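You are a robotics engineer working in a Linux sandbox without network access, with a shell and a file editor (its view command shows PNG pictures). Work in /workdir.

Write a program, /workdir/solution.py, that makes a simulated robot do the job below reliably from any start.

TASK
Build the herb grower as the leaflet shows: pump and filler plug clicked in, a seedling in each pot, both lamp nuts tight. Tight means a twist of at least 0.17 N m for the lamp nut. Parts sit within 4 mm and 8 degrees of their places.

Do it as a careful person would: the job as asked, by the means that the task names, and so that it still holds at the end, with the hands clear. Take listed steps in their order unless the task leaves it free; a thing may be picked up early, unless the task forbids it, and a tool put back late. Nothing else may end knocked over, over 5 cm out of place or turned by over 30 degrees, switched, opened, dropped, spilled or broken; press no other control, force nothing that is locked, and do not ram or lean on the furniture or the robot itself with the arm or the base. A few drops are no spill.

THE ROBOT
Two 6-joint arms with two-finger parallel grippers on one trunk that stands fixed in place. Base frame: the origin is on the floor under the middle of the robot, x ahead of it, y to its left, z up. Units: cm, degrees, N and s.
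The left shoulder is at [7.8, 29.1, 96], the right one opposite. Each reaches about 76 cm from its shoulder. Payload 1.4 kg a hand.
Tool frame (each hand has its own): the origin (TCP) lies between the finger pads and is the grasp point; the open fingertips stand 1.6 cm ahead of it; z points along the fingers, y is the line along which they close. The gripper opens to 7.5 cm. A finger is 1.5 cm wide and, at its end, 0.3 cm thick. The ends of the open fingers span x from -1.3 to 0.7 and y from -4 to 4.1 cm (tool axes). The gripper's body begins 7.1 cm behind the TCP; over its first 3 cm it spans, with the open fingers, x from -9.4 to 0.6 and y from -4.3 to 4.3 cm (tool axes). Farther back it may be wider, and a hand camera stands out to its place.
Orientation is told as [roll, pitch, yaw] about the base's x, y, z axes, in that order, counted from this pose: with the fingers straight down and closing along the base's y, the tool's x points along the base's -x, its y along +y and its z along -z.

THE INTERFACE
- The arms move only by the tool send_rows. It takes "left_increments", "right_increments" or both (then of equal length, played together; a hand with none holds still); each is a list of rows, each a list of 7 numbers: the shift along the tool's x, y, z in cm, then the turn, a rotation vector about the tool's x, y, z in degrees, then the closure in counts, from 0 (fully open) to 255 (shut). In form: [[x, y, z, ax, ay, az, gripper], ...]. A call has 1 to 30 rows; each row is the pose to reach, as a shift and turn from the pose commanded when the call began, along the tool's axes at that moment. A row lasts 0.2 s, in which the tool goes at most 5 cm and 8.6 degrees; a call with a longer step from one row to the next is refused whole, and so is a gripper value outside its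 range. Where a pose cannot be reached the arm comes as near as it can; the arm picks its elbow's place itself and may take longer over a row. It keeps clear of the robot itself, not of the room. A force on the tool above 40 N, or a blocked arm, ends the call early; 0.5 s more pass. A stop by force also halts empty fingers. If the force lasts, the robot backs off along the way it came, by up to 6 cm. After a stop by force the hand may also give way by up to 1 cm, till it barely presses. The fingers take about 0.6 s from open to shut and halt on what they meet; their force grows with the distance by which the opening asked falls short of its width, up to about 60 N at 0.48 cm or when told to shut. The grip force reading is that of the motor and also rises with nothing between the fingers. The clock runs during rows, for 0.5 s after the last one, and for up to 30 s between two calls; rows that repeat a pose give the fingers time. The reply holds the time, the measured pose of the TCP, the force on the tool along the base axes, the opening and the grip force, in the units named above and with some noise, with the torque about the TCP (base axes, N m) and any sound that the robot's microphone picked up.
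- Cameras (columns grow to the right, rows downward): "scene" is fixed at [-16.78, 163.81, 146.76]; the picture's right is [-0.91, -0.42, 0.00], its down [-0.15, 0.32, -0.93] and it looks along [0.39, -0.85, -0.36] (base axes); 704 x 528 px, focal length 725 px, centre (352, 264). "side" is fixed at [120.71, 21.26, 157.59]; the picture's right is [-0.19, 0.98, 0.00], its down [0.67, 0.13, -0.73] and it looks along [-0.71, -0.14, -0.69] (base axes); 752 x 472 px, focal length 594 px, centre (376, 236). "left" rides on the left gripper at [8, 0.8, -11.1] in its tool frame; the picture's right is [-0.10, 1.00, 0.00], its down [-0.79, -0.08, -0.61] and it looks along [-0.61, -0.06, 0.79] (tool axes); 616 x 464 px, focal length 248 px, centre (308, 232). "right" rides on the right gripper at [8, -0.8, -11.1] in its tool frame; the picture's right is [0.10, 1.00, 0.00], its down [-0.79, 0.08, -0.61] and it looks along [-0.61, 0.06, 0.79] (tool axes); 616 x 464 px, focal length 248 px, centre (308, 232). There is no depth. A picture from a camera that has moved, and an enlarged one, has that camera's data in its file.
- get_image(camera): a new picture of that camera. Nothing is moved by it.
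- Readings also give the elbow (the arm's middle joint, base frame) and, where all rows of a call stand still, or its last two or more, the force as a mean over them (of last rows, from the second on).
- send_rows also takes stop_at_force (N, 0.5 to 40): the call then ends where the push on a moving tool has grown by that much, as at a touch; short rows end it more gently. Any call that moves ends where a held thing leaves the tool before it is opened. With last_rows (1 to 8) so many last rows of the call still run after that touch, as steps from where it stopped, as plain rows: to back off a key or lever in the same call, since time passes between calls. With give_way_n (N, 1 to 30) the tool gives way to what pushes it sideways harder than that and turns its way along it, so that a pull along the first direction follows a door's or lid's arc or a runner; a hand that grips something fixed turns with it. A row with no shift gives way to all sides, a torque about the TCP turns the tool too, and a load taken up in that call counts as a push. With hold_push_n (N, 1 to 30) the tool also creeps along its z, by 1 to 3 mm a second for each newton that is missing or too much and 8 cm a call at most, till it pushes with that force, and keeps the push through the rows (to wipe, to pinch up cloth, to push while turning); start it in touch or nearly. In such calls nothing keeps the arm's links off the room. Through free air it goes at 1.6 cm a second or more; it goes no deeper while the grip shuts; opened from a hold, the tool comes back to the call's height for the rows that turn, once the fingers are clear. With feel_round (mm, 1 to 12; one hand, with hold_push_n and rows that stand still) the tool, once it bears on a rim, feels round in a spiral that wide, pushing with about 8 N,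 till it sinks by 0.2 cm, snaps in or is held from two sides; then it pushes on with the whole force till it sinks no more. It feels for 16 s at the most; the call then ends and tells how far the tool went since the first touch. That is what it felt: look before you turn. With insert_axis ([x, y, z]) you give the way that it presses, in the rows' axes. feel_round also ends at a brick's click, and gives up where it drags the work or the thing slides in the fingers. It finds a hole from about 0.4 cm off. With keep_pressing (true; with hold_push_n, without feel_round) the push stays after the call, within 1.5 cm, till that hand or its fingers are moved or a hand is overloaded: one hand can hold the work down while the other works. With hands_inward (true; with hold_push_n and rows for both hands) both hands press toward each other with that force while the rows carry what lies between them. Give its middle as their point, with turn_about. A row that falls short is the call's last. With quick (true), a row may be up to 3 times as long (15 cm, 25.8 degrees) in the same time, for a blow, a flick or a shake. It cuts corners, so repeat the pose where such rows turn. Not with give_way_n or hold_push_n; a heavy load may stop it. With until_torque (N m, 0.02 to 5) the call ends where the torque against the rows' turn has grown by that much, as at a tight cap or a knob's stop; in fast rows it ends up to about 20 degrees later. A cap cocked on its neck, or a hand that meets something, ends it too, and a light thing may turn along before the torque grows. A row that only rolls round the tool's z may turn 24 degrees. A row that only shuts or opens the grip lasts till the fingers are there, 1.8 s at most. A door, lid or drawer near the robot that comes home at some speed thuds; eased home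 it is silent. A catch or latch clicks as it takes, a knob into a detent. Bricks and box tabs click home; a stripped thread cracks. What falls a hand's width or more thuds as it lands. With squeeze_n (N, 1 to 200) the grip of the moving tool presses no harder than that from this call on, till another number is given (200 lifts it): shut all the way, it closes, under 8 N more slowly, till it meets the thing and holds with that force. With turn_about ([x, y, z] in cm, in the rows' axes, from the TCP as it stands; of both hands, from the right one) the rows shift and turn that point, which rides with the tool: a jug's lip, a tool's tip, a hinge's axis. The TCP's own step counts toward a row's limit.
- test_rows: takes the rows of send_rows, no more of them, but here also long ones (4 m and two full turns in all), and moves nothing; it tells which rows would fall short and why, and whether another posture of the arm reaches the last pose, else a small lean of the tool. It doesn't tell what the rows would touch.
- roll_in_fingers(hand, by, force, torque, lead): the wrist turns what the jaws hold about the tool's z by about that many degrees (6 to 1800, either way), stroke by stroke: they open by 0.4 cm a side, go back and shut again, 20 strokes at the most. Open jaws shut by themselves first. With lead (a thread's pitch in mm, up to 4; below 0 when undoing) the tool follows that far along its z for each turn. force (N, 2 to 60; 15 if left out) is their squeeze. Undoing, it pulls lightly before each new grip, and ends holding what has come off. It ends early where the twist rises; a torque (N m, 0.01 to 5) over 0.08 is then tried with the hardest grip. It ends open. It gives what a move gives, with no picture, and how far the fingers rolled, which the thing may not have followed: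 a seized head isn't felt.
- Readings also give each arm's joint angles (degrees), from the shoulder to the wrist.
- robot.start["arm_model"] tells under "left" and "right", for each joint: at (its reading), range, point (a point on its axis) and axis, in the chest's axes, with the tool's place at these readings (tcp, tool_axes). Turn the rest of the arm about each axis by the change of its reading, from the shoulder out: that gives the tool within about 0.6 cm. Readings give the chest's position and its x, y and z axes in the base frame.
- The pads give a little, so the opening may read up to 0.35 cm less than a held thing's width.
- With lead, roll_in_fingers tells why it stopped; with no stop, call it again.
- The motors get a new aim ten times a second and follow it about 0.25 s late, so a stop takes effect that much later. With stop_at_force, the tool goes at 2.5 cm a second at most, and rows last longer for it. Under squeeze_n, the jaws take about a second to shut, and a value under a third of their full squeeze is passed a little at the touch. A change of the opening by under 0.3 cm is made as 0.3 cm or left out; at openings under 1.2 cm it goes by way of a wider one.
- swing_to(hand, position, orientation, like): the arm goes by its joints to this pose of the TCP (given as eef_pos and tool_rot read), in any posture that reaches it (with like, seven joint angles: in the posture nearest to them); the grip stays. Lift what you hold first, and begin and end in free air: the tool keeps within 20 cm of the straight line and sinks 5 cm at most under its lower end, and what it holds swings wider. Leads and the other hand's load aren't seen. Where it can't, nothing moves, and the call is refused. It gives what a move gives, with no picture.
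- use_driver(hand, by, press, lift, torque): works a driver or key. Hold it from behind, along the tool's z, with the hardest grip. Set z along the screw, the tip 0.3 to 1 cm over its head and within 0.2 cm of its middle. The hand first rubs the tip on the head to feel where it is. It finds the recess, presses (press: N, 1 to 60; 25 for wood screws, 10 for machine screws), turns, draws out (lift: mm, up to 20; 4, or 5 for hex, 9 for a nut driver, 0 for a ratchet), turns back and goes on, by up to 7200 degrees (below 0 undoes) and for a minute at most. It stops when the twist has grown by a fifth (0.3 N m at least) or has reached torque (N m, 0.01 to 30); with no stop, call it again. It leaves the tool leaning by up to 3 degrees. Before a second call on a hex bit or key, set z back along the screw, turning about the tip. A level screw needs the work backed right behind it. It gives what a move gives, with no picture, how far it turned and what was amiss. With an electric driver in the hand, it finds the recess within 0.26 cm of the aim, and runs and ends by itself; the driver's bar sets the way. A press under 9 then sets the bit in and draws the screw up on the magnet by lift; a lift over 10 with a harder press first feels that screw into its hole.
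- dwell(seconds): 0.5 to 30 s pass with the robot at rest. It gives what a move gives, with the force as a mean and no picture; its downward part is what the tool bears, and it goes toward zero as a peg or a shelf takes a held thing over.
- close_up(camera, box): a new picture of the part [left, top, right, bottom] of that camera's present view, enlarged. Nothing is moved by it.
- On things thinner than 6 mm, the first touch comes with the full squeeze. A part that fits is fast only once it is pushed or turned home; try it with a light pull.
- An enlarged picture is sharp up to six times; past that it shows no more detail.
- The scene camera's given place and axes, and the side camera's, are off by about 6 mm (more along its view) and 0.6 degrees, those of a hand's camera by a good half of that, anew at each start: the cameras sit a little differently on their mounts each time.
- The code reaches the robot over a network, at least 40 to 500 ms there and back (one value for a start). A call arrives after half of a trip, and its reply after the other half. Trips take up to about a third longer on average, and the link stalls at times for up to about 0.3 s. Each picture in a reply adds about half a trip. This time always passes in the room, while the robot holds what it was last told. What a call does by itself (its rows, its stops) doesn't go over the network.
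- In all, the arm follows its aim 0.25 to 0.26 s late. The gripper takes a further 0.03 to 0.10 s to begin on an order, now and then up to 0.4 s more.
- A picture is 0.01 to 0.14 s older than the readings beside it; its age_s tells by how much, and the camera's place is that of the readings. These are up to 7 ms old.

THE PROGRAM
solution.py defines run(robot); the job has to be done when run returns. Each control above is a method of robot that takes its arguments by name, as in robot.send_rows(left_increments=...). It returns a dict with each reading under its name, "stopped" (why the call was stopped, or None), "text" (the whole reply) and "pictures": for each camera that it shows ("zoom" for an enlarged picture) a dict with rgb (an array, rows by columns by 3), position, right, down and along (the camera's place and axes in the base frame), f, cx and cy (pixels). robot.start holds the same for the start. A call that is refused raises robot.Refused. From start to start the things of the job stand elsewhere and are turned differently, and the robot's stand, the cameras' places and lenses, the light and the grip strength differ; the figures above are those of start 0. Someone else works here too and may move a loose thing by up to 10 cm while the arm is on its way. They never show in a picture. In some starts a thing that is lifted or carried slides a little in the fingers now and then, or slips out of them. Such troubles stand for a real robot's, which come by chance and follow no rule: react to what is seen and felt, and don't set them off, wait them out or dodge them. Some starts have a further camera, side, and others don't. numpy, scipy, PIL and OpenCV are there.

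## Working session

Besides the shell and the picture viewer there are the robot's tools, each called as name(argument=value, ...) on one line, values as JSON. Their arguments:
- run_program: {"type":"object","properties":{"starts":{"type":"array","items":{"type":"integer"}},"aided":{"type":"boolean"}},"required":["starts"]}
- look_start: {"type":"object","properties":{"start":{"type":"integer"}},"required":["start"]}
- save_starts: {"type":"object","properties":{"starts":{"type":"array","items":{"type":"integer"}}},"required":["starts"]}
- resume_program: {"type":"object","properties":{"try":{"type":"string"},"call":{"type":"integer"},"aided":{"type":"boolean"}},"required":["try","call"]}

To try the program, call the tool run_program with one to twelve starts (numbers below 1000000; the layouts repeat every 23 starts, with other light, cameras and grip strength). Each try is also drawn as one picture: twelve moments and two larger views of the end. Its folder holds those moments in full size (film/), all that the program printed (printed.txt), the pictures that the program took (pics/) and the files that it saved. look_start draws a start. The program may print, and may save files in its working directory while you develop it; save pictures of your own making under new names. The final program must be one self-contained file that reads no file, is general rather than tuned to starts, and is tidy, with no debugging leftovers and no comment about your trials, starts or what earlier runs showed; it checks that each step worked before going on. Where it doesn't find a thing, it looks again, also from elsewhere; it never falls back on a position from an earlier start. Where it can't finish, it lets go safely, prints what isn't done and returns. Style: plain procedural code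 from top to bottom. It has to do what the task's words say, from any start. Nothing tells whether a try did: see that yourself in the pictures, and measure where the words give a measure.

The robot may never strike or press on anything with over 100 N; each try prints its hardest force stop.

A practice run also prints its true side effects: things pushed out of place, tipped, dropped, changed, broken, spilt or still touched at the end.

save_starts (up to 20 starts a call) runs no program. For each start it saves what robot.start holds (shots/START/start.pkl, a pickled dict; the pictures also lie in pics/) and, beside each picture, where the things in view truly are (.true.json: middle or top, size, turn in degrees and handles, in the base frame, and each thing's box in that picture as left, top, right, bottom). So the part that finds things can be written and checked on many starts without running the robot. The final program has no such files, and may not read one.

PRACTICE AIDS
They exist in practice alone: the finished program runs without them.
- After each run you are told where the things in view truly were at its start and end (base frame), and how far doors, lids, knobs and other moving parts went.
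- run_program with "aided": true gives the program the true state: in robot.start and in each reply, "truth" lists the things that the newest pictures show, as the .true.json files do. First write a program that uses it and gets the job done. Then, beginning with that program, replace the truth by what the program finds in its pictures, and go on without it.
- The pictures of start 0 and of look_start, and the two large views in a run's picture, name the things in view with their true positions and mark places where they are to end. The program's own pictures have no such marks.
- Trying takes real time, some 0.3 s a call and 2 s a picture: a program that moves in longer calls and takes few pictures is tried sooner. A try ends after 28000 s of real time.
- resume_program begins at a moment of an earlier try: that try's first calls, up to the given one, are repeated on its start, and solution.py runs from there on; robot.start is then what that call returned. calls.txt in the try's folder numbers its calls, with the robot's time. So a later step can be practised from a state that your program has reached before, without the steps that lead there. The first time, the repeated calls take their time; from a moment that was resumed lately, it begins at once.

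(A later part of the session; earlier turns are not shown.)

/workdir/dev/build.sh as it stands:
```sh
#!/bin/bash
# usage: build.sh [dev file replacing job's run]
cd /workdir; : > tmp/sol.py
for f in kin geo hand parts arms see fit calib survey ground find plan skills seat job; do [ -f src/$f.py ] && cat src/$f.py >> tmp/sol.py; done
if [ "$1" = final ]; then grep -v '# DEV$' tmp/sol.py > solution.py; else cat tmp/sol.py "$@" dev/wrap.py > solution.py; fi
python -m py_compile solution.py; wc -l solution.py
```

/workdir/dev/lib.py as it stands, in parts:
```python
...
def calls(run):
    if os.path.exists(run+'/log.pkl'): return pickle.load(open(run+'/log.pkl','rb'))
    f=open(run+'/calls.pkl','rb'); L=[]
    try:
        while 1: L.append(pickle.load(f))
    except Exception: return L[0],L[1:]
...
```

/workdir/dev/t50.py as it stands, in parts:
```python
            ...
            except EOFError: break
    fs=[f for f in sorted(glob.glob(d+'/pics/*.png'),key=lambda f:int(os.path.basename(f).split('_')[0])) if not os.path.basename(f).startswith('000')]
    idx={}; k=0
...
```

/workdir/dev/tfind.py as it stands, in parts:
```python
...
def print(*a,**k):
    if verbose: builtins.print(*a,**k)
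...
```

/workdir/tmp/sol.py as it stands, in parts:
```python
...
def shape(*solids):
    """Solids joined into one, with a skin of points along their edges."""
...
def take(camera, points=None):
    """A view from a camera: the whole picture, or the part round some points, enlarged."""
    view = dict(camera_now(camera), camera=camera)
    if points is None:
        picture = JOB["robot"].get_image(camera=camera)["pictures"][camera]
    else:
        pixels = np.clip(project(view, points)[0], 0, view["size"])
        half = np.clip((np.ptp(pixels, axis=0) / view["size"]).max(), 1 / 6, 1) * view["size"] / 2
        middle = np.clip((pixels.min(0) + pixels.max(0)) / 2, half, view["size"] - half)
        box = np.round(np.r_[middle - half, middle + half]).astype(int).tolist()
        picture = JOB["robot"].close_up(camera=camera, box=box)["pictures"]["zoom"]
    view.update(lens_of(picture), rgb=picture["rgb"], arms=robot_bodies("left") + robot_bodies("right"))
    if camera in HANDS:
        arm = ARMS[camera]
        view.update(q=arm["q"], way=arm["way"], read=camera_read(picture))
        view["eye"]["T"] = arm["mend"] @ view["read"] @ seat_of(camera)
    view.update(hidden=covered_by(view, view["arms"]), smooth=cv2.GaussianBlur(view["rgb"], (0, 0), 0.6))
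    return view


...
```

View /workdir/runs/069_start189/film.png

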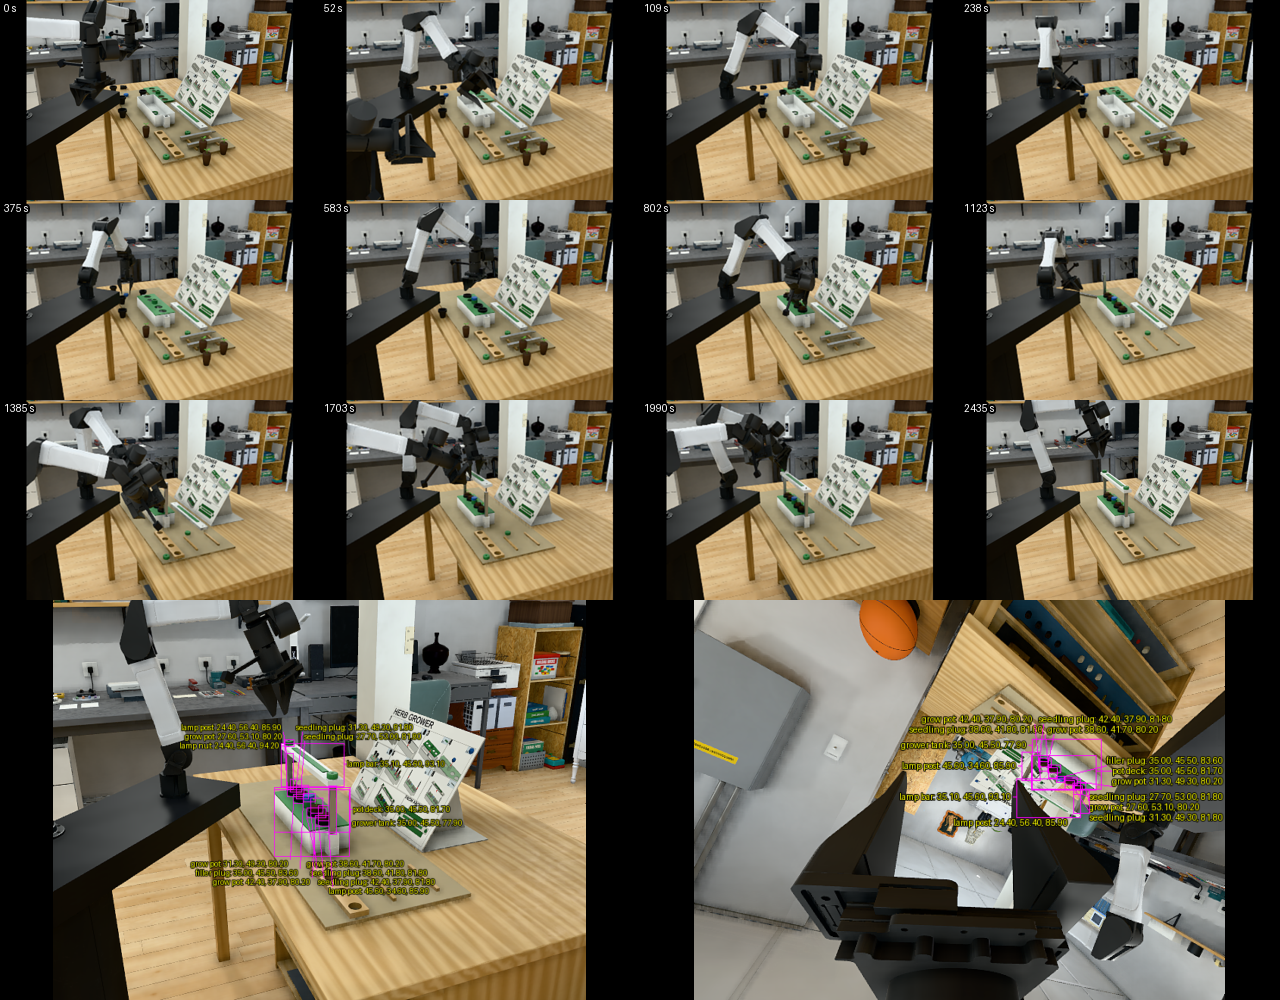

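```bash
cd /workdir && cp -r src tmp/src_bak13 && dev/build.sh final && cp solution.py tmp/final_3.py && grep -n -E "say\(|keep\(|shot\(|truly|DEV|open\(|pickle" solution.py; awk 'length>136' solution.py | wc -l; python -m pyflakes solution.py 2>&1 | head
```

```text
2580 solution.py
362:# ---------------------------------------------------------------- where an arm truly is
440:    """Take a reply's readings, and work out where the arms and their loads truly are."""
0
python3.13: No module named pyflakes
```

run_program(starts=[148,149,150,151,152,153,154,155,156,157,158,159])

```text
start 148: the program ran to its end; ended at 1453 s after 732 calls; force stops 0; side effects: none; picture: runs/070_start148/film.png
truly, at the start (base frame, cm): grower tank middle [52.0, 12.5, 77.9], turned -90.0 degrees; pot deck middle [64.5, 39.5, 76.4], turned -90.0 degrees; grow pot middle [41.7, 52.6, 77.0], turned 126.0 degrees; seedling plug middle [33.9, -21.0, 75.5], turned 94.0 degrees; grow pot middle [51.3, 44.5, 77.0], turned 101.0 degrees; seedling plug middle [49.7, -9.2, 78.2], turned 106.0 degrees; grow pot middle [54.0, 35.0, 77.0], turned -90.0 degrees; seedling plug middle [56.1, -8.5, 78.2], turned 64.0 degrees; grow pot middle [35.7, 34.9, 76.1], turned 77.0 degrees; seedling plug middle [34.0, -26.1, 75.5], turned -93.0 degrees; lamp post middle [60.6, -17.5, 76.4], turned -90.0 degrees; lamp post middle [60.6, -24.0, 76.4], turned -90.0 degrees; lamp bar middle [66.8, 5.0, 75.7], turned -90.0 degrees; water pump middle [53.8, 58.2, 75.3], turned -76.0 degrees; filler plug middle [41.6, 45.5, 75.8], turned 145.0 degrees; lamp nut middle [55.5, -37.7, 74.6], turned -50.0 degrees
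truly, at the end (base frame, cm): grower tank middle [52.0, 12.5, 77.9], turned -90.0 degrees; pot deck middle [52.0, 12.5, 81.7], turned -90.0 degrees; grow pot middle [52.0, 1.9, 80.2], turned 42.0 degrees; seedling plug middle [52.0, 7.3, 81.8], turned -51.0 degrees; grow pot middle [52.0, 23.0, 80.2], turned 52.0 degrees; seedling plug middle [52.0, 23.0, 81.8], turned 90.0 degrees; grow pot middle [52.0, 17.8, 80.2], turned -87.0 degrees; seedling plug middle [52.0, 17.8, 81.8], turned 43.0 degrees; grow pot middle [52.0, 7.3, 80.2], turned 4.0 degrees; seedling plug middle [52.1, 2.0, 81.8], turned 33.0 degrees; lamp post middle [52.0, -2.7, 85.9], turned -95.0 degrees; lamp post middle [52.0, 27.7, 85.9], turned -95.0 degrees; lamp bar middle [52.0, 12.6, 93.1], turned -90.0 degrees; water pump middle [52.0, 12.5, 77.9], turned 75.0 degrees; filler plug middle [52.0, 12.5, 83.6], turned -102.0 degrees; lamp nut middle [52.0, -2.7, 94.2], turned 27.0 degrees
Done: the grower is built, and the twist on its nuts read 0.43 and 0.41 N m.

start 149: the program ran to its end; ended at 1590 s after 827 calls; force stops 0; side effects: none; picture: runs/070_start149/film.png
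truly, at the start (base frame, cm): grower tank middle [52.0, 7.5, 77.9], turned -90.0 degrees; pot deck middle [64.5, 34.5, 76.4], turned -90.0 degrees; grow pot middle [55.0, 48.2, 77.0], turned -57.0 degrees; seedling plug middle [40.7, -28.8, 78.2], turned 148.0 degrees; grow pot middle [54.0, 39.8, 77.0], turned -140.0 degrees; seedling plug middle [40.0, -33.7, 78.2], turned -6.0 degrees; grow pot middle [39.2, 25.0, 77.0], turned 110.0 degrees; seedling plug middle [36.2, -18.2, 77.3], turned 134.0 degrees; grow pot middle [40.3, 13.1, 77.0], turned -90.0 degrees; seedling plug middle [39.0, -40.4, 77.3], turned 99.0 degrees; lamp post middle [60.6, -22.5, 76.4], turned -90.0 degrees; lamp post middle [60.6, -29.0, 76.4], turned -90.0 degrees; lamp bar middle [66.8, 0.0, 75.7], turned -90.0 degrees; water pump middle [42.8, 45.7, 76.2], turned 143.0 degrees; filler plug middle [45.7, 39.9, 75.8], turned 43.0 degrees; lamp nut middle [53.5, -15.0, 75.5], turned -90.0 degrees
truly, at the end (base frame, cm): grower tank middle [52.0, 7.5, 77.9], turned -90.0 degrees; pot deck middle [52.1, 7.6, 81.7], turned -90.0 degrees; grow pot middle [52.1, 18.2, 80.2], turned -80.0 degrees; seedling plug middle [52.0, 2.4, 81.8], turned 149.0 degrees; grow pot middle [52.1, 12.8, 80.2], turned -125.0 degrees; seedling plug middle [52.1, 12.9, 81.8], turned -35.0 degrees; grow pot middle [52.1, -3.0, 80.2], turned 72.0 degrees; seedling plug middle [52.2, 18.3, 81.8], turned 169.0 degrees; grow pot middle [52.0, 2.4, 80.2], turned 167.0 degrees; seedling plug middle [52.1, -2.9, 81.8], turned 131.0 degrees; lamp post middle [52.1, 22.7, 85.9], turned -95.0 degrees; lamp post middle [51.9, -7.7, 85.9], turned -95.0 degrees; lamp bar middle [52.0, 7.4, 93.1], turned -90.0 degrees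; water pump middle [52.0, 7.5, 77.9], turned 164.0 degrees; filler plug middle [52.1, 7.6, 83.6], turned 170.0 degrees; lamp nut middle [52.1, 22.7, 94.2], turned -9.0 degrees
Done: the grower is built, and the twist on its nuts read 0.42 and 0.35 N m.

start 150: the program ran to its end; ended at 1519 s after 811 calls; force stops 0; side effects: none; picture: runs/070_start150/film.png
truly, at the start (base frame, cm): grower tank middle [52.0, 7.5, 77.9], turned -90.0 degrees; pot deck middle [64.5, 34.5, 76.4], turned -90.0 degrees; grow pot middle [53.8, 49.0, 77.0], turned -82.0 degrees; seedling plug middle [55.9, -34.3, 78.2], turned -50.0 degrees; grow pot middle [54.2, 41.9, 77.0], turned -126.0 degrees; seedling plug middle [36.3, -22.8, 77.3], turned 45.0 degrees; grow pot middle [42.4, 19.1, 77.0], turned 158.0 degrees; seedling plug middle [65.4, -43.4, 75.5], turned 43.0 degrees; grow pot middle [55.8, 32.0, 77.0], turned 82.0 degrees; seedling plug middle [57.4, -37.9, 75.5], turned 153.0 degrees; lamp post middle [60.6, -22.5, 76.4], turned -90.0 degrees; lamp post middle [60.6, -29.0, 76.4], turned -90.0 degrees; lamp bar middle [66.8, 0.0, 75.7], turned -90.0 degrees; water pump middle [49.1, 56.1, 75.3], turned 61.0 degrees; filler plug middle [46.0, 37.5, 75.8], turned -90.0 degrees; lamp nut middle [49.3, -41.4, 74.6], turned 124.0 degrees
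truly, at the end (base frame, cm): grower tank middle [52.0, 7.5, 77.9], turned -90.0 degrees; pot deck middle [52.0, 7.5, 81.7], turned -90.0 degrees; grow pot middle [52.0, 18.1, 80.2], turned 170.0 degrees; seedling plug middle [51.9, 12.4, 81.8], turned -36.0 degrees; grow pot middle [51.9, 2.2, 80.2], turned -152.0 degrees; seedling plug middle [52.0, 18.0, 81.8], turned 64.0 degrees; grow pot middle [51.9, -3.1, 80.2], turned 77.0 degrees; seedling plug middle [51.9, -3.1, 81.8], turned 180.0 degrees; grow pot middle [51.9, 12.6, 80.2], turned 153.0 degrees; seedling plug middle [51.9, 2.3, 81.8], turned -35.0 degrees; lamp post middle [52.0, -7.7, 85.9], turned 175.0 degrees; lamp post middle [52.0, 22.7, 85.9], turned -95.0 degrees; lamp bar middle [52.1, 7.4, 93.1], turned -90.0 degrees; water pump middle [52.0, 7.5, 77.9], turned 68.0 degrees; filler plug middle [52.0, 7.5, 83.6], turned 14.0 degrees; lamp nut middle [52.0, -7.7, 94.2], turned -170.0 degrees
Trouble: the pump isn't where it was
Trouble: the post isn't where it was
Done: the grower is built, and the twist on its nuts read 0.39 and 0.41 N m.

start 151: the program ran to its end; ended at 1556 s after 843 calls; force stops 0; side effects: none; picture: runs/070_start151/film.png
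truly, at the start (base frame, cm): grower tank middle [52.0, 12.5, 77.9], turned -90.0 degrees; pot deck middle [64.5, 39.5, 76.4], turned -90.0 degrees; grow pot middle [51.7, 53.8, 77.0], turned 113.0 degrees; seedling plug middle [39.2, -19.2, 78.2], turned -7.0 degrees; grow pot middle [54.1, 40.2, 77.0], turned -60.0 degrees; seedling plug middle [52.7, -37.3, 77.3], turned -141.0 degrees; grow pot middle [36.9, 23.3, 76.1], turned 99.0 degrees; seedling plug middle [66.1, -31.0, 77.3], turned -164.0 degrees; grow pot middle [37.0, 34.7, 76.1], turned -74.0 degrees; seedling plug middle [39.2, -26.2, 78.2], turned -109.0 degrees; lamp post middle [60.6, -17.5, 76.4], turned -90.0 degrees; lamp post middle [60.6, -24.0, 76.4], turned -90.0 degrees; lamp bar middle [66.8, 5.0, 75.7], turned -90.0 degrees; water pump middle [40.9, 56.7, 75.6], turned 112.0 degrees; filler plug middle [38.1, 47.4, 75.3], turned -59.0 degrees; lamp nut middle [39.7, -11.2, 75.5], turned 141.0 degrees
truly, at the end (base frame, cm): grower tank middle [55.6, 8.5, 77.9], turned -91.0 degrees; pot deck middle [55.5, 8.6, 81.7], turned -91.0 degrees; grow pot middle [55.7, 19.1, 80.2], turned 32.0 degrees; seedling plug middle [55.7, 19.0, 81.8], turned 5.0 degrees; grow pot middle [55.7, 13.8, 80.2], turned -144.0 degrees; seedling plug middle [55.5, 3.3, 81.8], turned -92.0 degrees; grow pot middle [55.4, 3.4, 80.2], turned -1.0 degrees; seedling plug middle [55.5, -2.0, 81.8], turned -125.0 degrees; grow pot middle [55.5, -2.0, 80.2], turned -45.0 degrees; seedling plug middle [55.8, 13.7, 81.8], turned -135.0 degrees; lamp post middle [55.9, 23.7, 85.9], turned -96.0 degrees; lamp post middle [55.4, -6.7, 85.9], turned -96.0 degrees; lamp bar middle [55.7, 8.5, 93.1], turned -91.0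 degrees; water pump middle [55.6, 8.5, 77.9], turned 35.0 degrees; filler plug middle [55.5, 8.6, 83.6], turned 178.0 degrees; lamp nut middle [55.9, 23.7, 94.2], turned -153.0 degrees
Trouble: the tank isn't where it was
Trouble: the pump can't be put there as it is held
Trouble: stopped in row 5 (right hand): the held thing left the tool; the commanded pose is now the measured one
Trouble: the tank isn't where it was
Done: the grower is built, and the twist on its nuts read 0.43 and 0.39 N m.

start 152: the program ran to its end; ended at 1468 s after 745 calls; force stops 0; side effects: none; picture: runs/070_start152/film.png
truly, at the start (base frame, cm): grower tank middle [52.0, 7.5, 77.9], turned -90.0 degrees; pot deck middle [64.5, 34.5, 76.4], turned -90.0 degrees; grow pot middle [45.5, 54.4, 76.1], turned 81.0 degrees; seedling plug middle [56.3, -40.7, 77.3], turned 6.0 degrees; grow pot middle [54.0, 38.0, 77.0], turned -90.0 degrees; seedling plug middle [63.7, -33.0, 78.2], turned 0.0 degrees; grow pot middle [36.2, 24.0, 76.1], turned -12.0 degrees; seedling plug middle [55.1, -32.7, 78.2], turned 180.0 degrees; grow pot middle [36.8, 33.4, 76.1], turned -173.0 degrees; seedling plug middle [37.8, -36.1, 77.3], turned 101.0 degrees; lamp post middle [60.6, -22.5, 76.4], turned -90.0 degrees; lamp post middle [60.6, -29.0, 76.4], turned -90.0 degrees; lamp bar middle [66.8, 0.0, 75.7], turned -90.0 degrees; water pump middle [42.1, 46.0, 76.2], turned 148.0 degrees; filler plug middle [46.6, 39.2, 75.8], turned -176.0 degrees; lamp nut middle [41.2, -18.0, 75.5], turned -68.0 degrees
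truly, at the end (base frame, cm): grower tank middle [52.0, 7.5, 77.9], turned -90.0 degrees; pot deck middle [52.1, 7.5, 81.7], turned -90.0 degrees; grow pot middle [52.0, 12.6, 80.2], turned 153.0 degrees; seedling plug middle [52.0, 2.2, 81.8], turned 36.0 degrees; grow pot middle [52.1, 18.1, 80.2], turned -142.0 degrees; seedling plug middle [52.1, -3.1, 81.8], turned 45.0 degrees; grow pot middle [52.0, -3.2, 80.2], turned 32.0 degrees; seedling plug middle [52.1, 12.5, 81.8], turned -111.0 degrees; grow pot middle [52.1, 2.2, 80.2], turned 102.0 degrees; seedling plug middle [52.1, 18.1, 81.8], turned -135.0 degrees; lamp post middle [52.0, -7.7, 85.9], turned -95.0 degrees; lamp post middle [52.0, 22.7, 85.9], turned -95.0 degrees; lamp bar middle [51.9, 7.6, 93.1], turned -90.0 degrees; water pump middle [52.0, 7.5, 77.9], turned -179.0 degrees; filler plug middle [52.1, 7.5, 83.6], turned -16.0 degrees; lamp nut middle [52.0, 22.7, 94.2], turned -29.0 degrees
Trouble: the post can't be put there as it is held
Trouble: the post can't be put there as it is held
Done: the grower is built, and the twist on its nuts read 0.39 and 0.40 N m.

start 153: the program ran to its end; ended at 1460 s after 748 calls; force stops 0; side effects: none; picture: runs/070_start153/film.png
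truly, at the start (base frame, cm): grower tank middle [52.0, 7.5, 77.9], turned -90.0 degrees; pot deck middle [64.5, 34.5, 76.4], turned -90.0 degrees; grow pot middle [39.8, 43.1, 77.0], turned -147.0 degrees; seedling plug middle [50.1, -18.7, 78.2], turned 10.0 degrees; grow pot middle [52.1, 35.6, 77.0], turned 82.0 degrees; seedling plug middle [63.7, -38.2, 77.3], turned 18.0 degrees; grow pot middle [36.3, 22.7, 76.1], turned 169.0 degrees; seedling plug middle [41.2, -26.8, 78.2], turned -150.0 degrees; grow pot middle [55.2, 27.5, 77.0], turned 90.0 degrees; seedling plug middle [50.5, -42.3, 77.3], turned -144.0 degrees; lamp post middle [60.6, -22.5, 76.4], turned -90.0 degrees; lamp post middle [60.6, -29.0, 76.4], turned -90.0 degrees; lamp bar middle [66.8, 0.0, 75.7], turned -90.0 degrees; water pump middle [45.5, 51.9, 75.3], turned 69.0 degrees; filler plug middle [40.0, 34.8, 75.8], turned 33.0 degrees; lamp nut middle [57.2, -37.8, 74.6], turned 57.0 degrees
truly, at the end (base frame, cm): grower tank middle [52.0, 7.5, 77.9], turned -90.0 degrees; pot deck middle [52.0, 7.5, 81.7], turned -90.0 degrees; grow pot middle [51.9, 2.2, 80.2], turned -119.0 degrees; seedling plug middle [52.0, 18.0, 81.8], turned 23.0 degrees; grow pot middle [52.0, 18.0, 80.2], turned 42.0 degrees; seedling plug middle [52.1, -3.2, 81.8], turned 51.0 degrees; grow pot middle [52.0, -3.1, 80.2], turned 127.0 degrees; seedling plug middle [51.9, 12.7, 81.8], turned -82.0 degrees; grow pot middle [51.9, 12.6, 80.2], turned 78.0 degrees; seedling plug middle [52.0, 2.3, 81.8], turned -76.0 degrees; lamp post middle [52.0, 22.7, 85.9], turned -95.0 degrees; lamp post middle [52.1, -7.7, 85.9], turned -95.0 degrees; lamp bar middle [52.1, 7.4, 93.1], turned -90.0 degrees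; water pump middle [52.0, 7.5, 77.9], turned -58.0 degrees; filler plug middle [52.0, 7.5, 83.6], turned -101.0 degrees; lamp nut middle [52.1, -7.7, 94.2], turned 69.0 degrees
Trouble: the post isn't where it was
Trouble: stopped in row 8 (right hand): the held thing left the tool; the commanded pose is now the measured one
Done: the grower is built, and the twist on its nuts read 0.40 and 0.51 N m.

start 154: the program ran to its end; ended at 1456 s after 792 calls; force stops 0; side effects: none; picture: runs/070_start154/film.png
truly, at the start (base frame, cm): grower tank middle [52.0, 17.5, 77.9], turned -90.0 degrees; pot deck middle [64.5, 44.5, 76.4], turned -90.0 degrees; grow pot middle [44.0, 63.6, 75.8], turned -33.0 degrees; seedling plug middle [54.8, -33.8, 77.3], turned -48.0 degrees; grow pot middle [34.3, 48.0, 75.8], turned -99.0 degrees; seedling plug middle [36.6, -20.8, 77.3], turned -38.0 degrees; grow pot middle [42.6, 33.8, 77.0], turned 52.0 degrees; seedling plug middle [60.4, -3.4, 78.2], turned -30.0 degrees; grow pot middle [34.6, 25.9, 75.8], turned -54.0 degrees; seedling plug middle [45.3, -30.1, 77.3], turned -153.0 degrees; lamp post middle [60.6, -12.5, 76.4], turned -90.0 degrees; lamp post middle [60.6, -19.0, 76.4], turned -90.0 degrees; lamp bar middle [66.8, 10.0, 75.7], turned -90.0 degrees; water pump middle [50.8, 59.0, 76.2], turned 28.0 degrees; filler plug middle [49.4, 47.9, 75.8], turned 133.0 degrees; lamp nut middle [42.0, -15.6, 75.5], turned -95.0 degrees
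truly, at the end (base frame, cm): grower tank middle [51.9, 17.5, 77.9], turned -90.0 degrees; pot deck middle [51.9, 17.4, 81.7], turned -90.0 degrees; grow pot middle [52.0, 22.6, 80.2], turned -135.0 degrees; seedling plug middle [51.8, 6.7, 81.8], turned 11.0 degrees; grow pot middle [51.9, 12.1, 80.2], turned 150.0 degrees; seedling plug middle [52.0, 28.0, 81.8], turned -4.0 degrees; grow pot middle [51.8, 6.7, 80.2], turned 156.0 degrees; seedling plug middle [52.0, 22.6, 81.8], turned -28.0 degrees; grow pot middle [51.9, 28.1, 80.2], turned 87.0 degrees; seedling plug middle [51.8, 12.1, 81.8], turned -74.0 degrees; lamp post middle [52.0, 32.7, 85.9], turned -94.0 degrees; lamp post middle [51.9, 2.3, 85.9], turned -96.0 degrees; lamp bar middle [52.1, 17.6, 93.1], turned -90.0 degrees; water pump middle [51.9, 17.5, 77.9], turned -41.0 degrees; filler plug middle [51.9, 17.4, 83.6], turned 16.0 degrees; lamp nut middle [51.9, 2.3, 94.2], turned -51.0 degrees
Trouble: the nut lies otherwise than it seemed to
Trouble: stopped in row 11 (left hand): the held thing left the tool; the commanded pose is now the measured one
Done: the grower is built, and the twist on its nuts read 0.37 and 0.38 N m.

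start 155: the program ran to its end; ended at 1435 s after 726 calls; force stops 0; side effects: none; picture: runs/070_start155/film.png
truly, at the start (base frame, cm): grower tank middle [52.0, 7.5, 77.9], turned -90.0 degrees; pot deck middle [64.5, 34.5, 76.4], turned -90.0 degrees; grow pot middle [47.8, 56.4, 76.1], turned -29.0 degrees; seedling plug middle [64.3, -34.2, 78.2], turned -150.0 degrees; grow pot middle [52.1, 41.4, 77.0], turned -86.0 degrees; seedling plug middle [40.0, -24.6, 78.2], turned 41.0 degrees; grow pot middle [41.5, 21.8, 77.0], turned -49.0 degrees; seedling plug middle [57.3, -12.7, 78.2], turned -17.0 degrees; grow pot middle [54.5, 30.5, 77.0], turned 54.0 degrees; seedling plug middle [42.6, -42.8, 77.3], turned -17.0 degrees; lamp post middle [60.6, -22.5, 76.4], turned -90.0 degrees; lamp post middle [60.6, -29.0, 76.4], turned -90.0 degrees; lamp bar middle [66.8, 0.0, 75.7], turned -90.0 degrees; water pump middle [44.0, 44.3, 76.2], turned -107.0 degrees; filler plug middle [38.1, 42.1, 75.3], turned 100.0 degrees; lamp nut middle [51.5, -35.2, 75.2], turned -116.0 degrees
truly, at the end (base frame, cm): grower tank middle [51.9, 7.5, 77.9], turned -90.0 degrees; pot deck middle [51.9, 7.4, 81.7], turned -90.0 degrees; grow pot middle [52.0, 18.1, 80.2], turned 54.0 degrees; seedling plug middle [51.9, -3.1, 81.8], turned -72.0 degrees; grow pot middle [51.9, 2.2, 80.2], turned 173.0 degrees; seedling plug middle [52.1, 18.0, 81.8], turned 75.0 degrees; grow pot middle [51.9, -3.2, 80.2], turned -2.0 degrees; seedling plug middle [51.9, 2.1, 81.8], turned 19.0 degrees; grow pot middle [51.9, 12.7, 80.2], turned -1.0 degrees; seedling plug middle [51.9, 12.7, 81.8], turned 114.0 degrees; lamp post middle [51.9, 22.7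, 85.9], turned -95.0 degrees; lamp post middle [51.9, -7.7, 85.9], turned -95.0 degrees; lamp bar middle [52.0, 7.5, 93.1], turned -90.0 degrees; water pump middle [51.9, 7.5, 77.9], turned -38.0 degrees; filler plug middle [51.9, 7.4, 83.6], turned -30.0 degrees; lamp nut middle [51.9, -7.7, 94.2], turned 27.0 degrees
Done: the grower is built, and the twist on its nuts read 0.46 and 0.39 N m.

start 156: the program ran to its end; ended at 1389 s after 709 calls; force stops 0; side effects: none; picture: runs/070_start156/film.png
truly, at the start (base frame, cm): grower tank middle [52.0, 12.5, 77.9], turned -90.0 degrees; pot deck middle [64.5, 39.5, 76.4], turned -90.0 degrees; grow pot middle [43.6, 60.9, 76.1], turned 38.0 degrees; seedling plug middle [49.7, -29.3, 78.2], turned 156.0 degrees; grow pot middle [54.0, 43.0, 77.0], turned -90.0 degrees; seedling plug middle [42.9, -21.4, 78.2], turned 84.0 degrees; grow pot middle [54.0, 35.0, 77.0], turned -90.0 degrees; seedling plug middle [54.0, -39.2, 77.3], turned 57.0 degrees; grow pot middle [41.0, 23.7, 77.0], turned 45.0 degrees; seedling plug middle [66.5, -31.4, 77.3], turned -50.0 degrees; lamp post middle [60.6, -17.5, 76.4], turned -90.0 degrees; lamp post middle [60.6, -24.0, 76.4], turned -90.0 degrees; lamp bar middle [66.8, 5.0, 75.7], turned -90.0 degrees; water pump middle [52.2, 59.8, 75.3], turned 161.0 degrees; filler plug middle [37.9, 44.1, 75.0], turned 53.0 degrees; lamp nut middle [37.1, -20.1, 74.6], turned -26.0 degrees
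truly, at the end (base frame, cm): grower tank middle [52.0, 12.5, 77.9], turned -90.0 degrees; pot deck middle [51.9, 12.5, 81.7], turned -90.0 degrees; grow pot middle [51.9, 17.7, 80.2], turned 34.0 degrees; seedling plug middle [51.8, 17.6, 81.8], turned -111.0 degrees; grow pot middle [52.0, 23.1, 80.2], turned 9.0 degrees; seedling plug middle [52.0, 23.0, 81.8], turned 172.0 degrees; grow pot middle [51.9, 7.3, 80.2], turned -169.0 degrees; seedling plug middle [51.8, 7.3, 81.8], turned 106.0 degrees; grow pot middle [52.0, 2.0, 80.2], turned 4.0 degrees; seedling plug middle [52.0, 2.1, 81.8], turned -6.0 degrees; lamp post middle [51.9, 27.7, 85.9], turned -95.0 degrees; lamp post middle [52.0, -2.7, 85.9], turned -95.0 degrees; lamp bar middle [51.9, 12.6, 93.1], turned -90.0 degrees; water pump middle [52.0, 12.5, 77.9], turned 30.0 degrees; filler plug middle [51.9, 12.5, 83.6], turned -72.0 degrees; lamp nut middle [51.9, 27.7, 94.2], turned -8.0 degrees
Done: the grower is built, and the twist on its nuts read 0.38 and 0.41 N m.

start 157: the program ran to its end; ended at 1458 s after 754 calls; force stops 0; side effects: none; picture: runs/070_start157/film.png
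truly, at the start (base frame, cm): grower tank middle [52.0, 7.5, 77.9], turned -90.0 degrees; pot deck middle [64.5, 34.5, 76.4], turned -90.0 degrees; grow pot middle [43.3, 54.6, 76.1], turned 88.0 degrees; seedling plug middle [41.8, -43.3, 77.3], turned 122.0 degrees; grow pot middle [54.6, 35.8, 77.0], turned 103.0 degrees; seedling plug middle [37.3, -24.2, 77.3], turned -57.0 degrees; grow pot middle [42.5, 12.5, 77.0], turned -10.0 degrees; seedling plug middle [61.6, -40.1, 75.5], turned -171.0 degrees; grow pot middle [35.0, 27.0, 75.8], turned -77.0 degrees; seedling plug middle [51.0, -12.9, 78.2], turned -64.0 degrees; lamp post middle [60.6, -22.5, 76.4], turned -90.0 degrees; lamp post middle [60.6, -29.0, 76.4], turned -90.0 degrees; lamp bar middle [66.8, 0.0, 75.7], turned -90.0 degrees; water pump middle [53.6, 54.6, 75.3], turned -16.0 degrees; filler plug middle [37.9, 35.3, 75.0], turned 79.0 degrees; lamp nut middle [39.1, -34.0, 75.5], turned -127.0 degrees
truly, at the end (base frame, cm): grower tank middle [51.8, 7.6, 77.9], turned -90.0 degrees; pot deck middle [51.8, 7.5, 81.7], turned -90.0 degrees; grow pot middle [51.8, 2.4, 80.2], turned -10.0 degrees; seedling plug middle [51.7, 12.9, 81.8], turned -111.0 degrees; grow pot middle [51.6, 18.1, 80.2], turned 125.0 degrees; seedling plug middle [51.6, 18.0, 81.8], turned -21.0 degrees; grow pot middle [51.8, -3.0, 80.2], turned -81.0 degrees; seedling plug middle [51.7, -2.9, 81.8], turned -30.0 degrees; grow pot middle [51.7, 12.8, 80.2], turned 0.0 degrees; seedling plug middle [51.9, 2.4, 81.8], turned -30.0 degrees; lamp post middle [51.9, -7.6, 85.9], turned 175.0 degrees; lamp post middle [51.7, 22.8, 85.9], turned -95.0 degrees; lamp bar middle [51.7, 7.6, 93.1], turned -90.0 degrees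; water pump middle [51.8, 7.6, 77.9], turned 19.0 degrees; filler plug middle [51.8, 7.5, 83.6], turned -60.0 degrees; lamp nut middle [51.7, 22.8, 94.2], turned -19.0 degrees
Done: the grower is built, and the twist on its nuts read 0.45 and 0.37 N m.

start 158: the program ran to its end; ended at 1347 s after 708 calls; force stops 0; side effects: none; picture: runs/070_start158/film.png
truly, at the start (base frame, cm): grower tank middle [52.0, 2.5, 77.9], turned -90.0 degrees; pot deck middle [64.5, 29.5, 76.4], turned -90.0 degrees; grow pot middle [47.1, 50.7, 76.1], turned -122.0 degrees; seedling plug middle [37.0, -36.3, 77.3], turned -39.0 degrees; grow pot middle [51.0, 36.6, 77.0], turned -116.0 degrees; seedling plug middle [52.5, -42.1, 77.3], turned -109.0 degrees; grow pot middle [47.6, 24.1, 77.0], turned 178.0 degrees; seedling plug middle [53.5, -19.5, 78.2], turned -54.0 degrees; grow pot middle [34.9, 13.4, 75.8], turned -91.0 degrees; seedling plug middle [58.6, -44.7, 77.3], turned 123.0 degrees; lamp post middle [60.6, -27.5, 76.4], turned -90.0 degrees; lamp post middle [60.6, -34.0, 76.4], turned -90.0 degrees; lamp bar middle [66.8, -5.0, 75.7], turned -90.0 degrees; water pump middle [51.3, 43.1, 76.2], turned 17.0 degrees; filler plug middle [37.9, 32.5, 75.2], turned 101.0 degrees; lamp nut middle [41.2, -27.3, 75.5], turned 163.0 degrees
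truly, at the end (base frame, cm): grower tank middle [52.0, 2.5, 77.9], turned -90.0 degrees; pot deck middle [51.9, 2.4, 81.7], turned -90.0 degrees; grow pot middle [52.0, 7.7, 80.2], turned -172.0 degrees; seedling plug middle [52.0, 13.2, 81.8], turned 91.0 degrees; grow pot middle [51.9, -2.8, 80.2], turned -164.0 degrees; seedling plug middle [52.1, 7.6, 81.8], turned -71.0 degrees; grow pot middle [51.9, -8.2, 80.2], turned 67.0 degrees; seedling plug middle [52.0, -2.8, 81.8], turned -71.0 degrees; grow pot middle [52.0, 13.1, 80.2], turned -37.0 degrees; seedling plug middle [51.9, -8.3, 81.8], turned 166.0 degrees; lamp post middle [52.0, 17.7, 85.9], turned -95.0 degrees; lamp post middle [52.0, -12.7, 85.9], turned -95.0 degrees; lamp bar middle [52.1, 2.5, 93.1], turned -90.0 degrees; water pump middle [52.0, 2.5, 77.9], turned 174.0 degrees; filler plug middle [51.9, 2.4, 83.6], turned -180.0 degrees; lamp nut middle [52.0, 17.7, 94.2], turned -147.0 degrees
Done: the grower is built, and the twist on its nuts read 0.40 and 0.46 N m.

start 159: the program ran to its end; ended at 1665 s after 814 calls; force stops 0; side effects: none; picture: runs/070_start159/film.png
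truly, at the start (base frame, cm): grower tank middle [47.0, 42.5, 77.9], turned -90.0 degrees; pot deck middle [59.5, 69.5, 76.4], turned -90.0 degrees; grow pot middle [41.9, 83.6, 77.0], turned 142.0 degrees; seedling plug middle [35.4, 16.6, 78.2], turned 0.0 degrees; grow pot middle [44.5, 74.6, 77.0], turned -119.0 degrees; seedling plug middle [56.6, 22.2, 78.2], turned 79.0 degrees; grow pot middle [35.6, 47.0, 77.0], turned 27.0 degrees; seedling plug middle [51.5, -4.5, 75.5], turned 173.0 degrees; grow pot middle [35.0, 55.0, 77.0], turned -79.0 degrees; seedling plug middle [59.2, 2.2, 78.2], turned -175.0 degrees; lamp post middle [55.6, 12.5, 76.4], turned -90.0 degrees; lamp post middle [55.6, 6.0, 76.4], turned -90.0 degrees; lamp bar middle [61.8, 35.0, 75.7], turned -90.0 degrees; water pump middle [35.2, 81.2, 76.2], turned 73.0 degrees; filler plug middle [32.9, 71.5, 75.0], turned 128.0 degrees; lamp nut middle [38.4, -6.2, 74.6], turned -56.0 degrees
truly, at the end (base frame, cm): grower tank middle [48.5, 42.7, 77.9], turned -83.0 degrees; pot deck middle [48.5, 42.8, 81.7], turned -83.0 degrees; grow pot middle [47.4, 53.2, 80.2], turned 57.0 degrees; seedling plug middle [47.3, 53.3, 81.8], turned -176.0 degrees; grow pot middle [48.0, 47.8, 80.2], turned 178.0 degrees; seedling plug middle [48.1, 47.9, 81.8], turned 154.0 degrees; grow pot middle [49.1, 37.5, 80.2], turned 13.0 degrees; seedling plug middle [49.6, 32.3, 81.8], turned -51.0 degrees; grow pot middle [49.7, 32.2, 80.2], turned 169.0 degrees; seedling plug middle [49.2, 37.5, 81.8], turned -80.0 degrees; lamp post middle [46.7, 57.8, 85.9], turned 2.0 degrees; lamp post middle [50.3, 27.7, 85.9], turned 4.0 degrees; lamp bar middle [48.6, 42.7, 93.1], turned -83.0 degrees; water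 pump middle [48.5, 42.7, 77.9], turned -94.0 degrees; filler plug middle [48.5, 42.8, 83.6], turned -39.0 degrees; lamp nut middle [50.3, 27.8, 94.2], turned 22.0 degrees
Trouble: the post isn't where it was
Trouble: the fingers missed the post
Done: the grower is built, and the twist on its nuts read 0.37 and 0.43 N m.
```

```bash
cd /workdir && cmp solution.py tmp/final_3.py && ls runs/070_start151 runs/070_start151/film && head -c 600 runs/070_start151/calls.txt; grep -c . runs/070_start151/calls.txt; grep -i -h -E "thud|crack" runs/070_*/calls.txt | head
```

```text
runs/070_start151:
calls.txt
film
film.png
pics
printed.txt
solution.py

runs/070_start151/film:
00_0s.png
01_32s.png
02_102s.png
03_164s.png
04_241s.png
05_378s.png
06_530s.png
07_731s.png
08_1020s.png
09_1194s.png
10_1394s.png
11_1556s.png
1 3.8 s send_rows
2 3.9 s get_image
3 4.0 s get_image
4 6.1 s send_rows
5 6.1 s get_image
6 6.2 s get_image
7 8.3 s send_rows
8 8.3 s get_image
9 8.5 s get_image
10 11.3 s send_rows
11 11.3 s get_image
12 11.4 s get_image
13 13.7 s send_rows
14 13.8 s get_image
15 13.9 s get_image
16 16.5 s send_rows
17 16.6 s get_image
18 16.7 s get_image
19 18.9 s send_rows
20 19.0 s get_image
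21 19.1 s get_image
22 21.8 s send_rows
23 21.8 s get_image
24 21.9 s get_image
25 24.6 s send_rows
26 24.7 s get_image
27 24.8 s get_image
28 27.2 s send_rows
29 27.3 s get_image
30 27.4 s get_image
31 29.8 s send_row843
```

View /workdir/runs/070_start151/film.png

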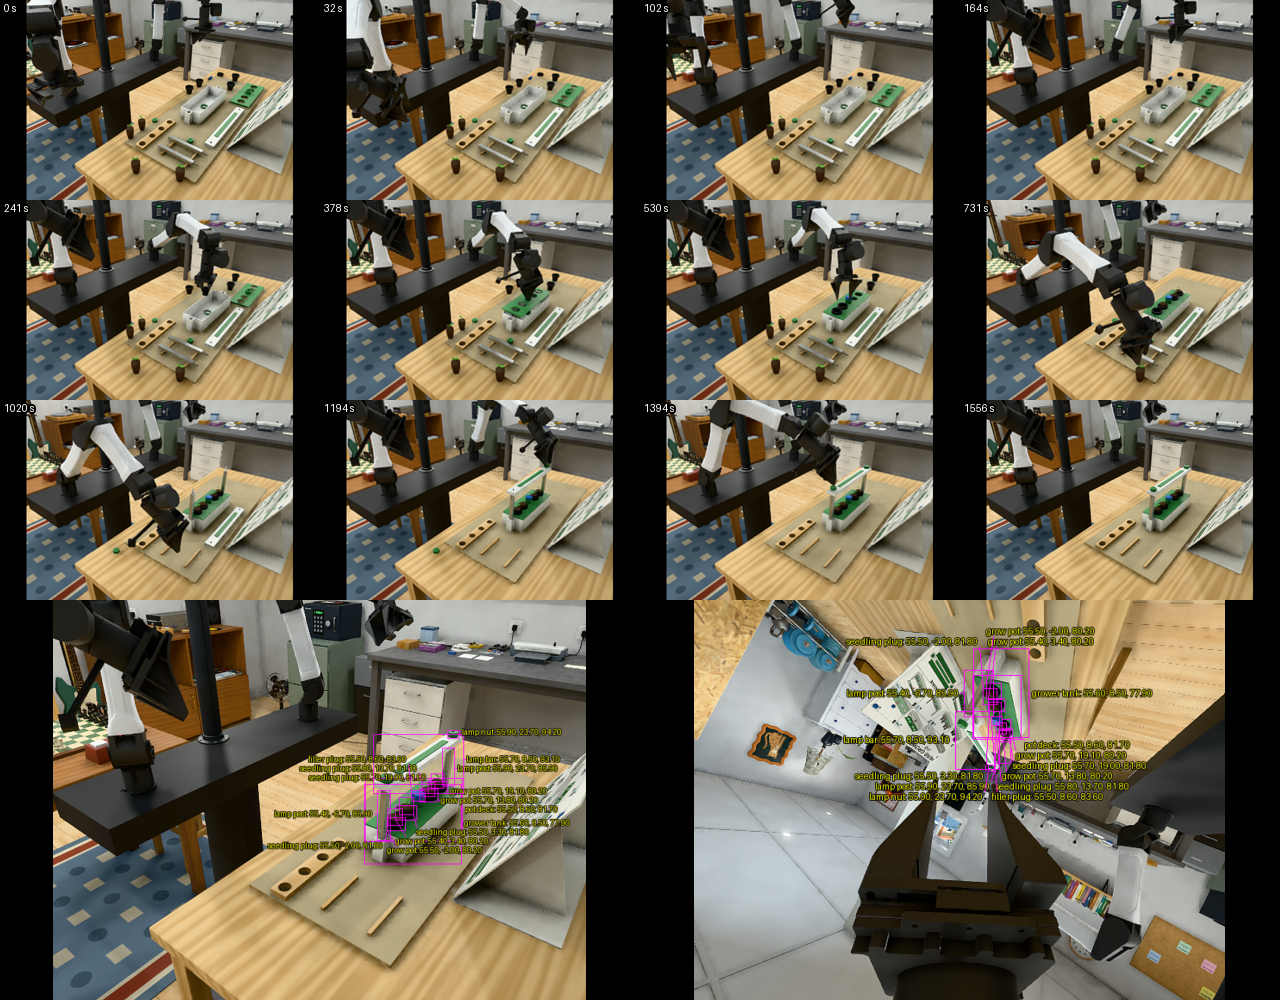

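View /workdir/runs/070_start159/film.png

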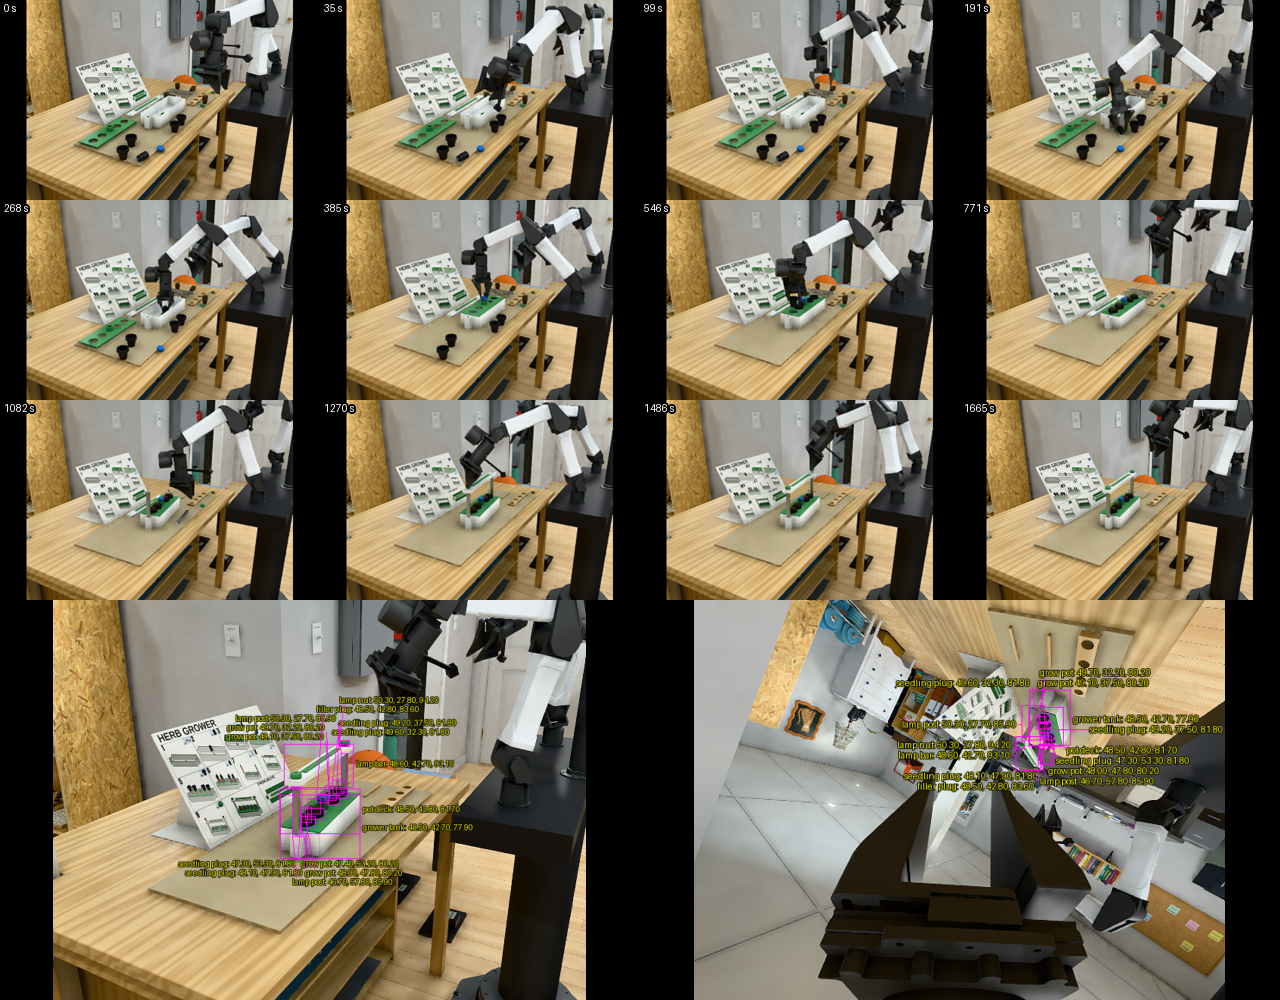

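```bash
cd /workdir && python - <<'E'
import cv2,numpy as np,glob,os
d='runs/070_start159'
C=[l.split() for l in open(d+'/calls.txt')]
P=[(int(c[0]),float(c[1])) for c in C if c[3] in('get_image','close_up')]
fs=[f for f in sorted(glob.glob(d+'/pics/*.png'),key=lambda f:int(os.path.basename(f).split('_')[0])) if not os.path.basename(f).startswith('000')]
print(len(P),len(fs))
I=[]
for (n,t),f in zip(P,fs):
    if 770<t<1085:
        im=cv2.resize(cv2.imread(f),(220,166)); cv2.putText(im,'%d %ds'%(n,t),(2,14),0,.5,(0,255,255),2); I.append(im)
print(len(I))
while len(I)%8: I.append(I[0]*0)
cv2.imwrite('tmp/m.png',np.vstack([np.hstack(I[i:i+8]) for i in range(0,len(I),8)]))
I=[]
for d in sorted(glob.glob('runs/070_*')):
    im=cv2.imread(sorted(glob.glob(d+'/film/*'))[-1]); h,w=im.shape[:2]
    im=cv2.resize(im[int(h*.2):int(h*.8),int(w*.2):int(w*.85)],(480,340)); cv2.putText(im,d[-3:],(2,18),0,.7,(0,255,255),2); I.append(im)
cv2.imwrite('tmp/m2.png',np.vstack([np.hstack(I[i:i+4]) for i in range(0,12,4)]))
E
```

```text
235 235
38
```

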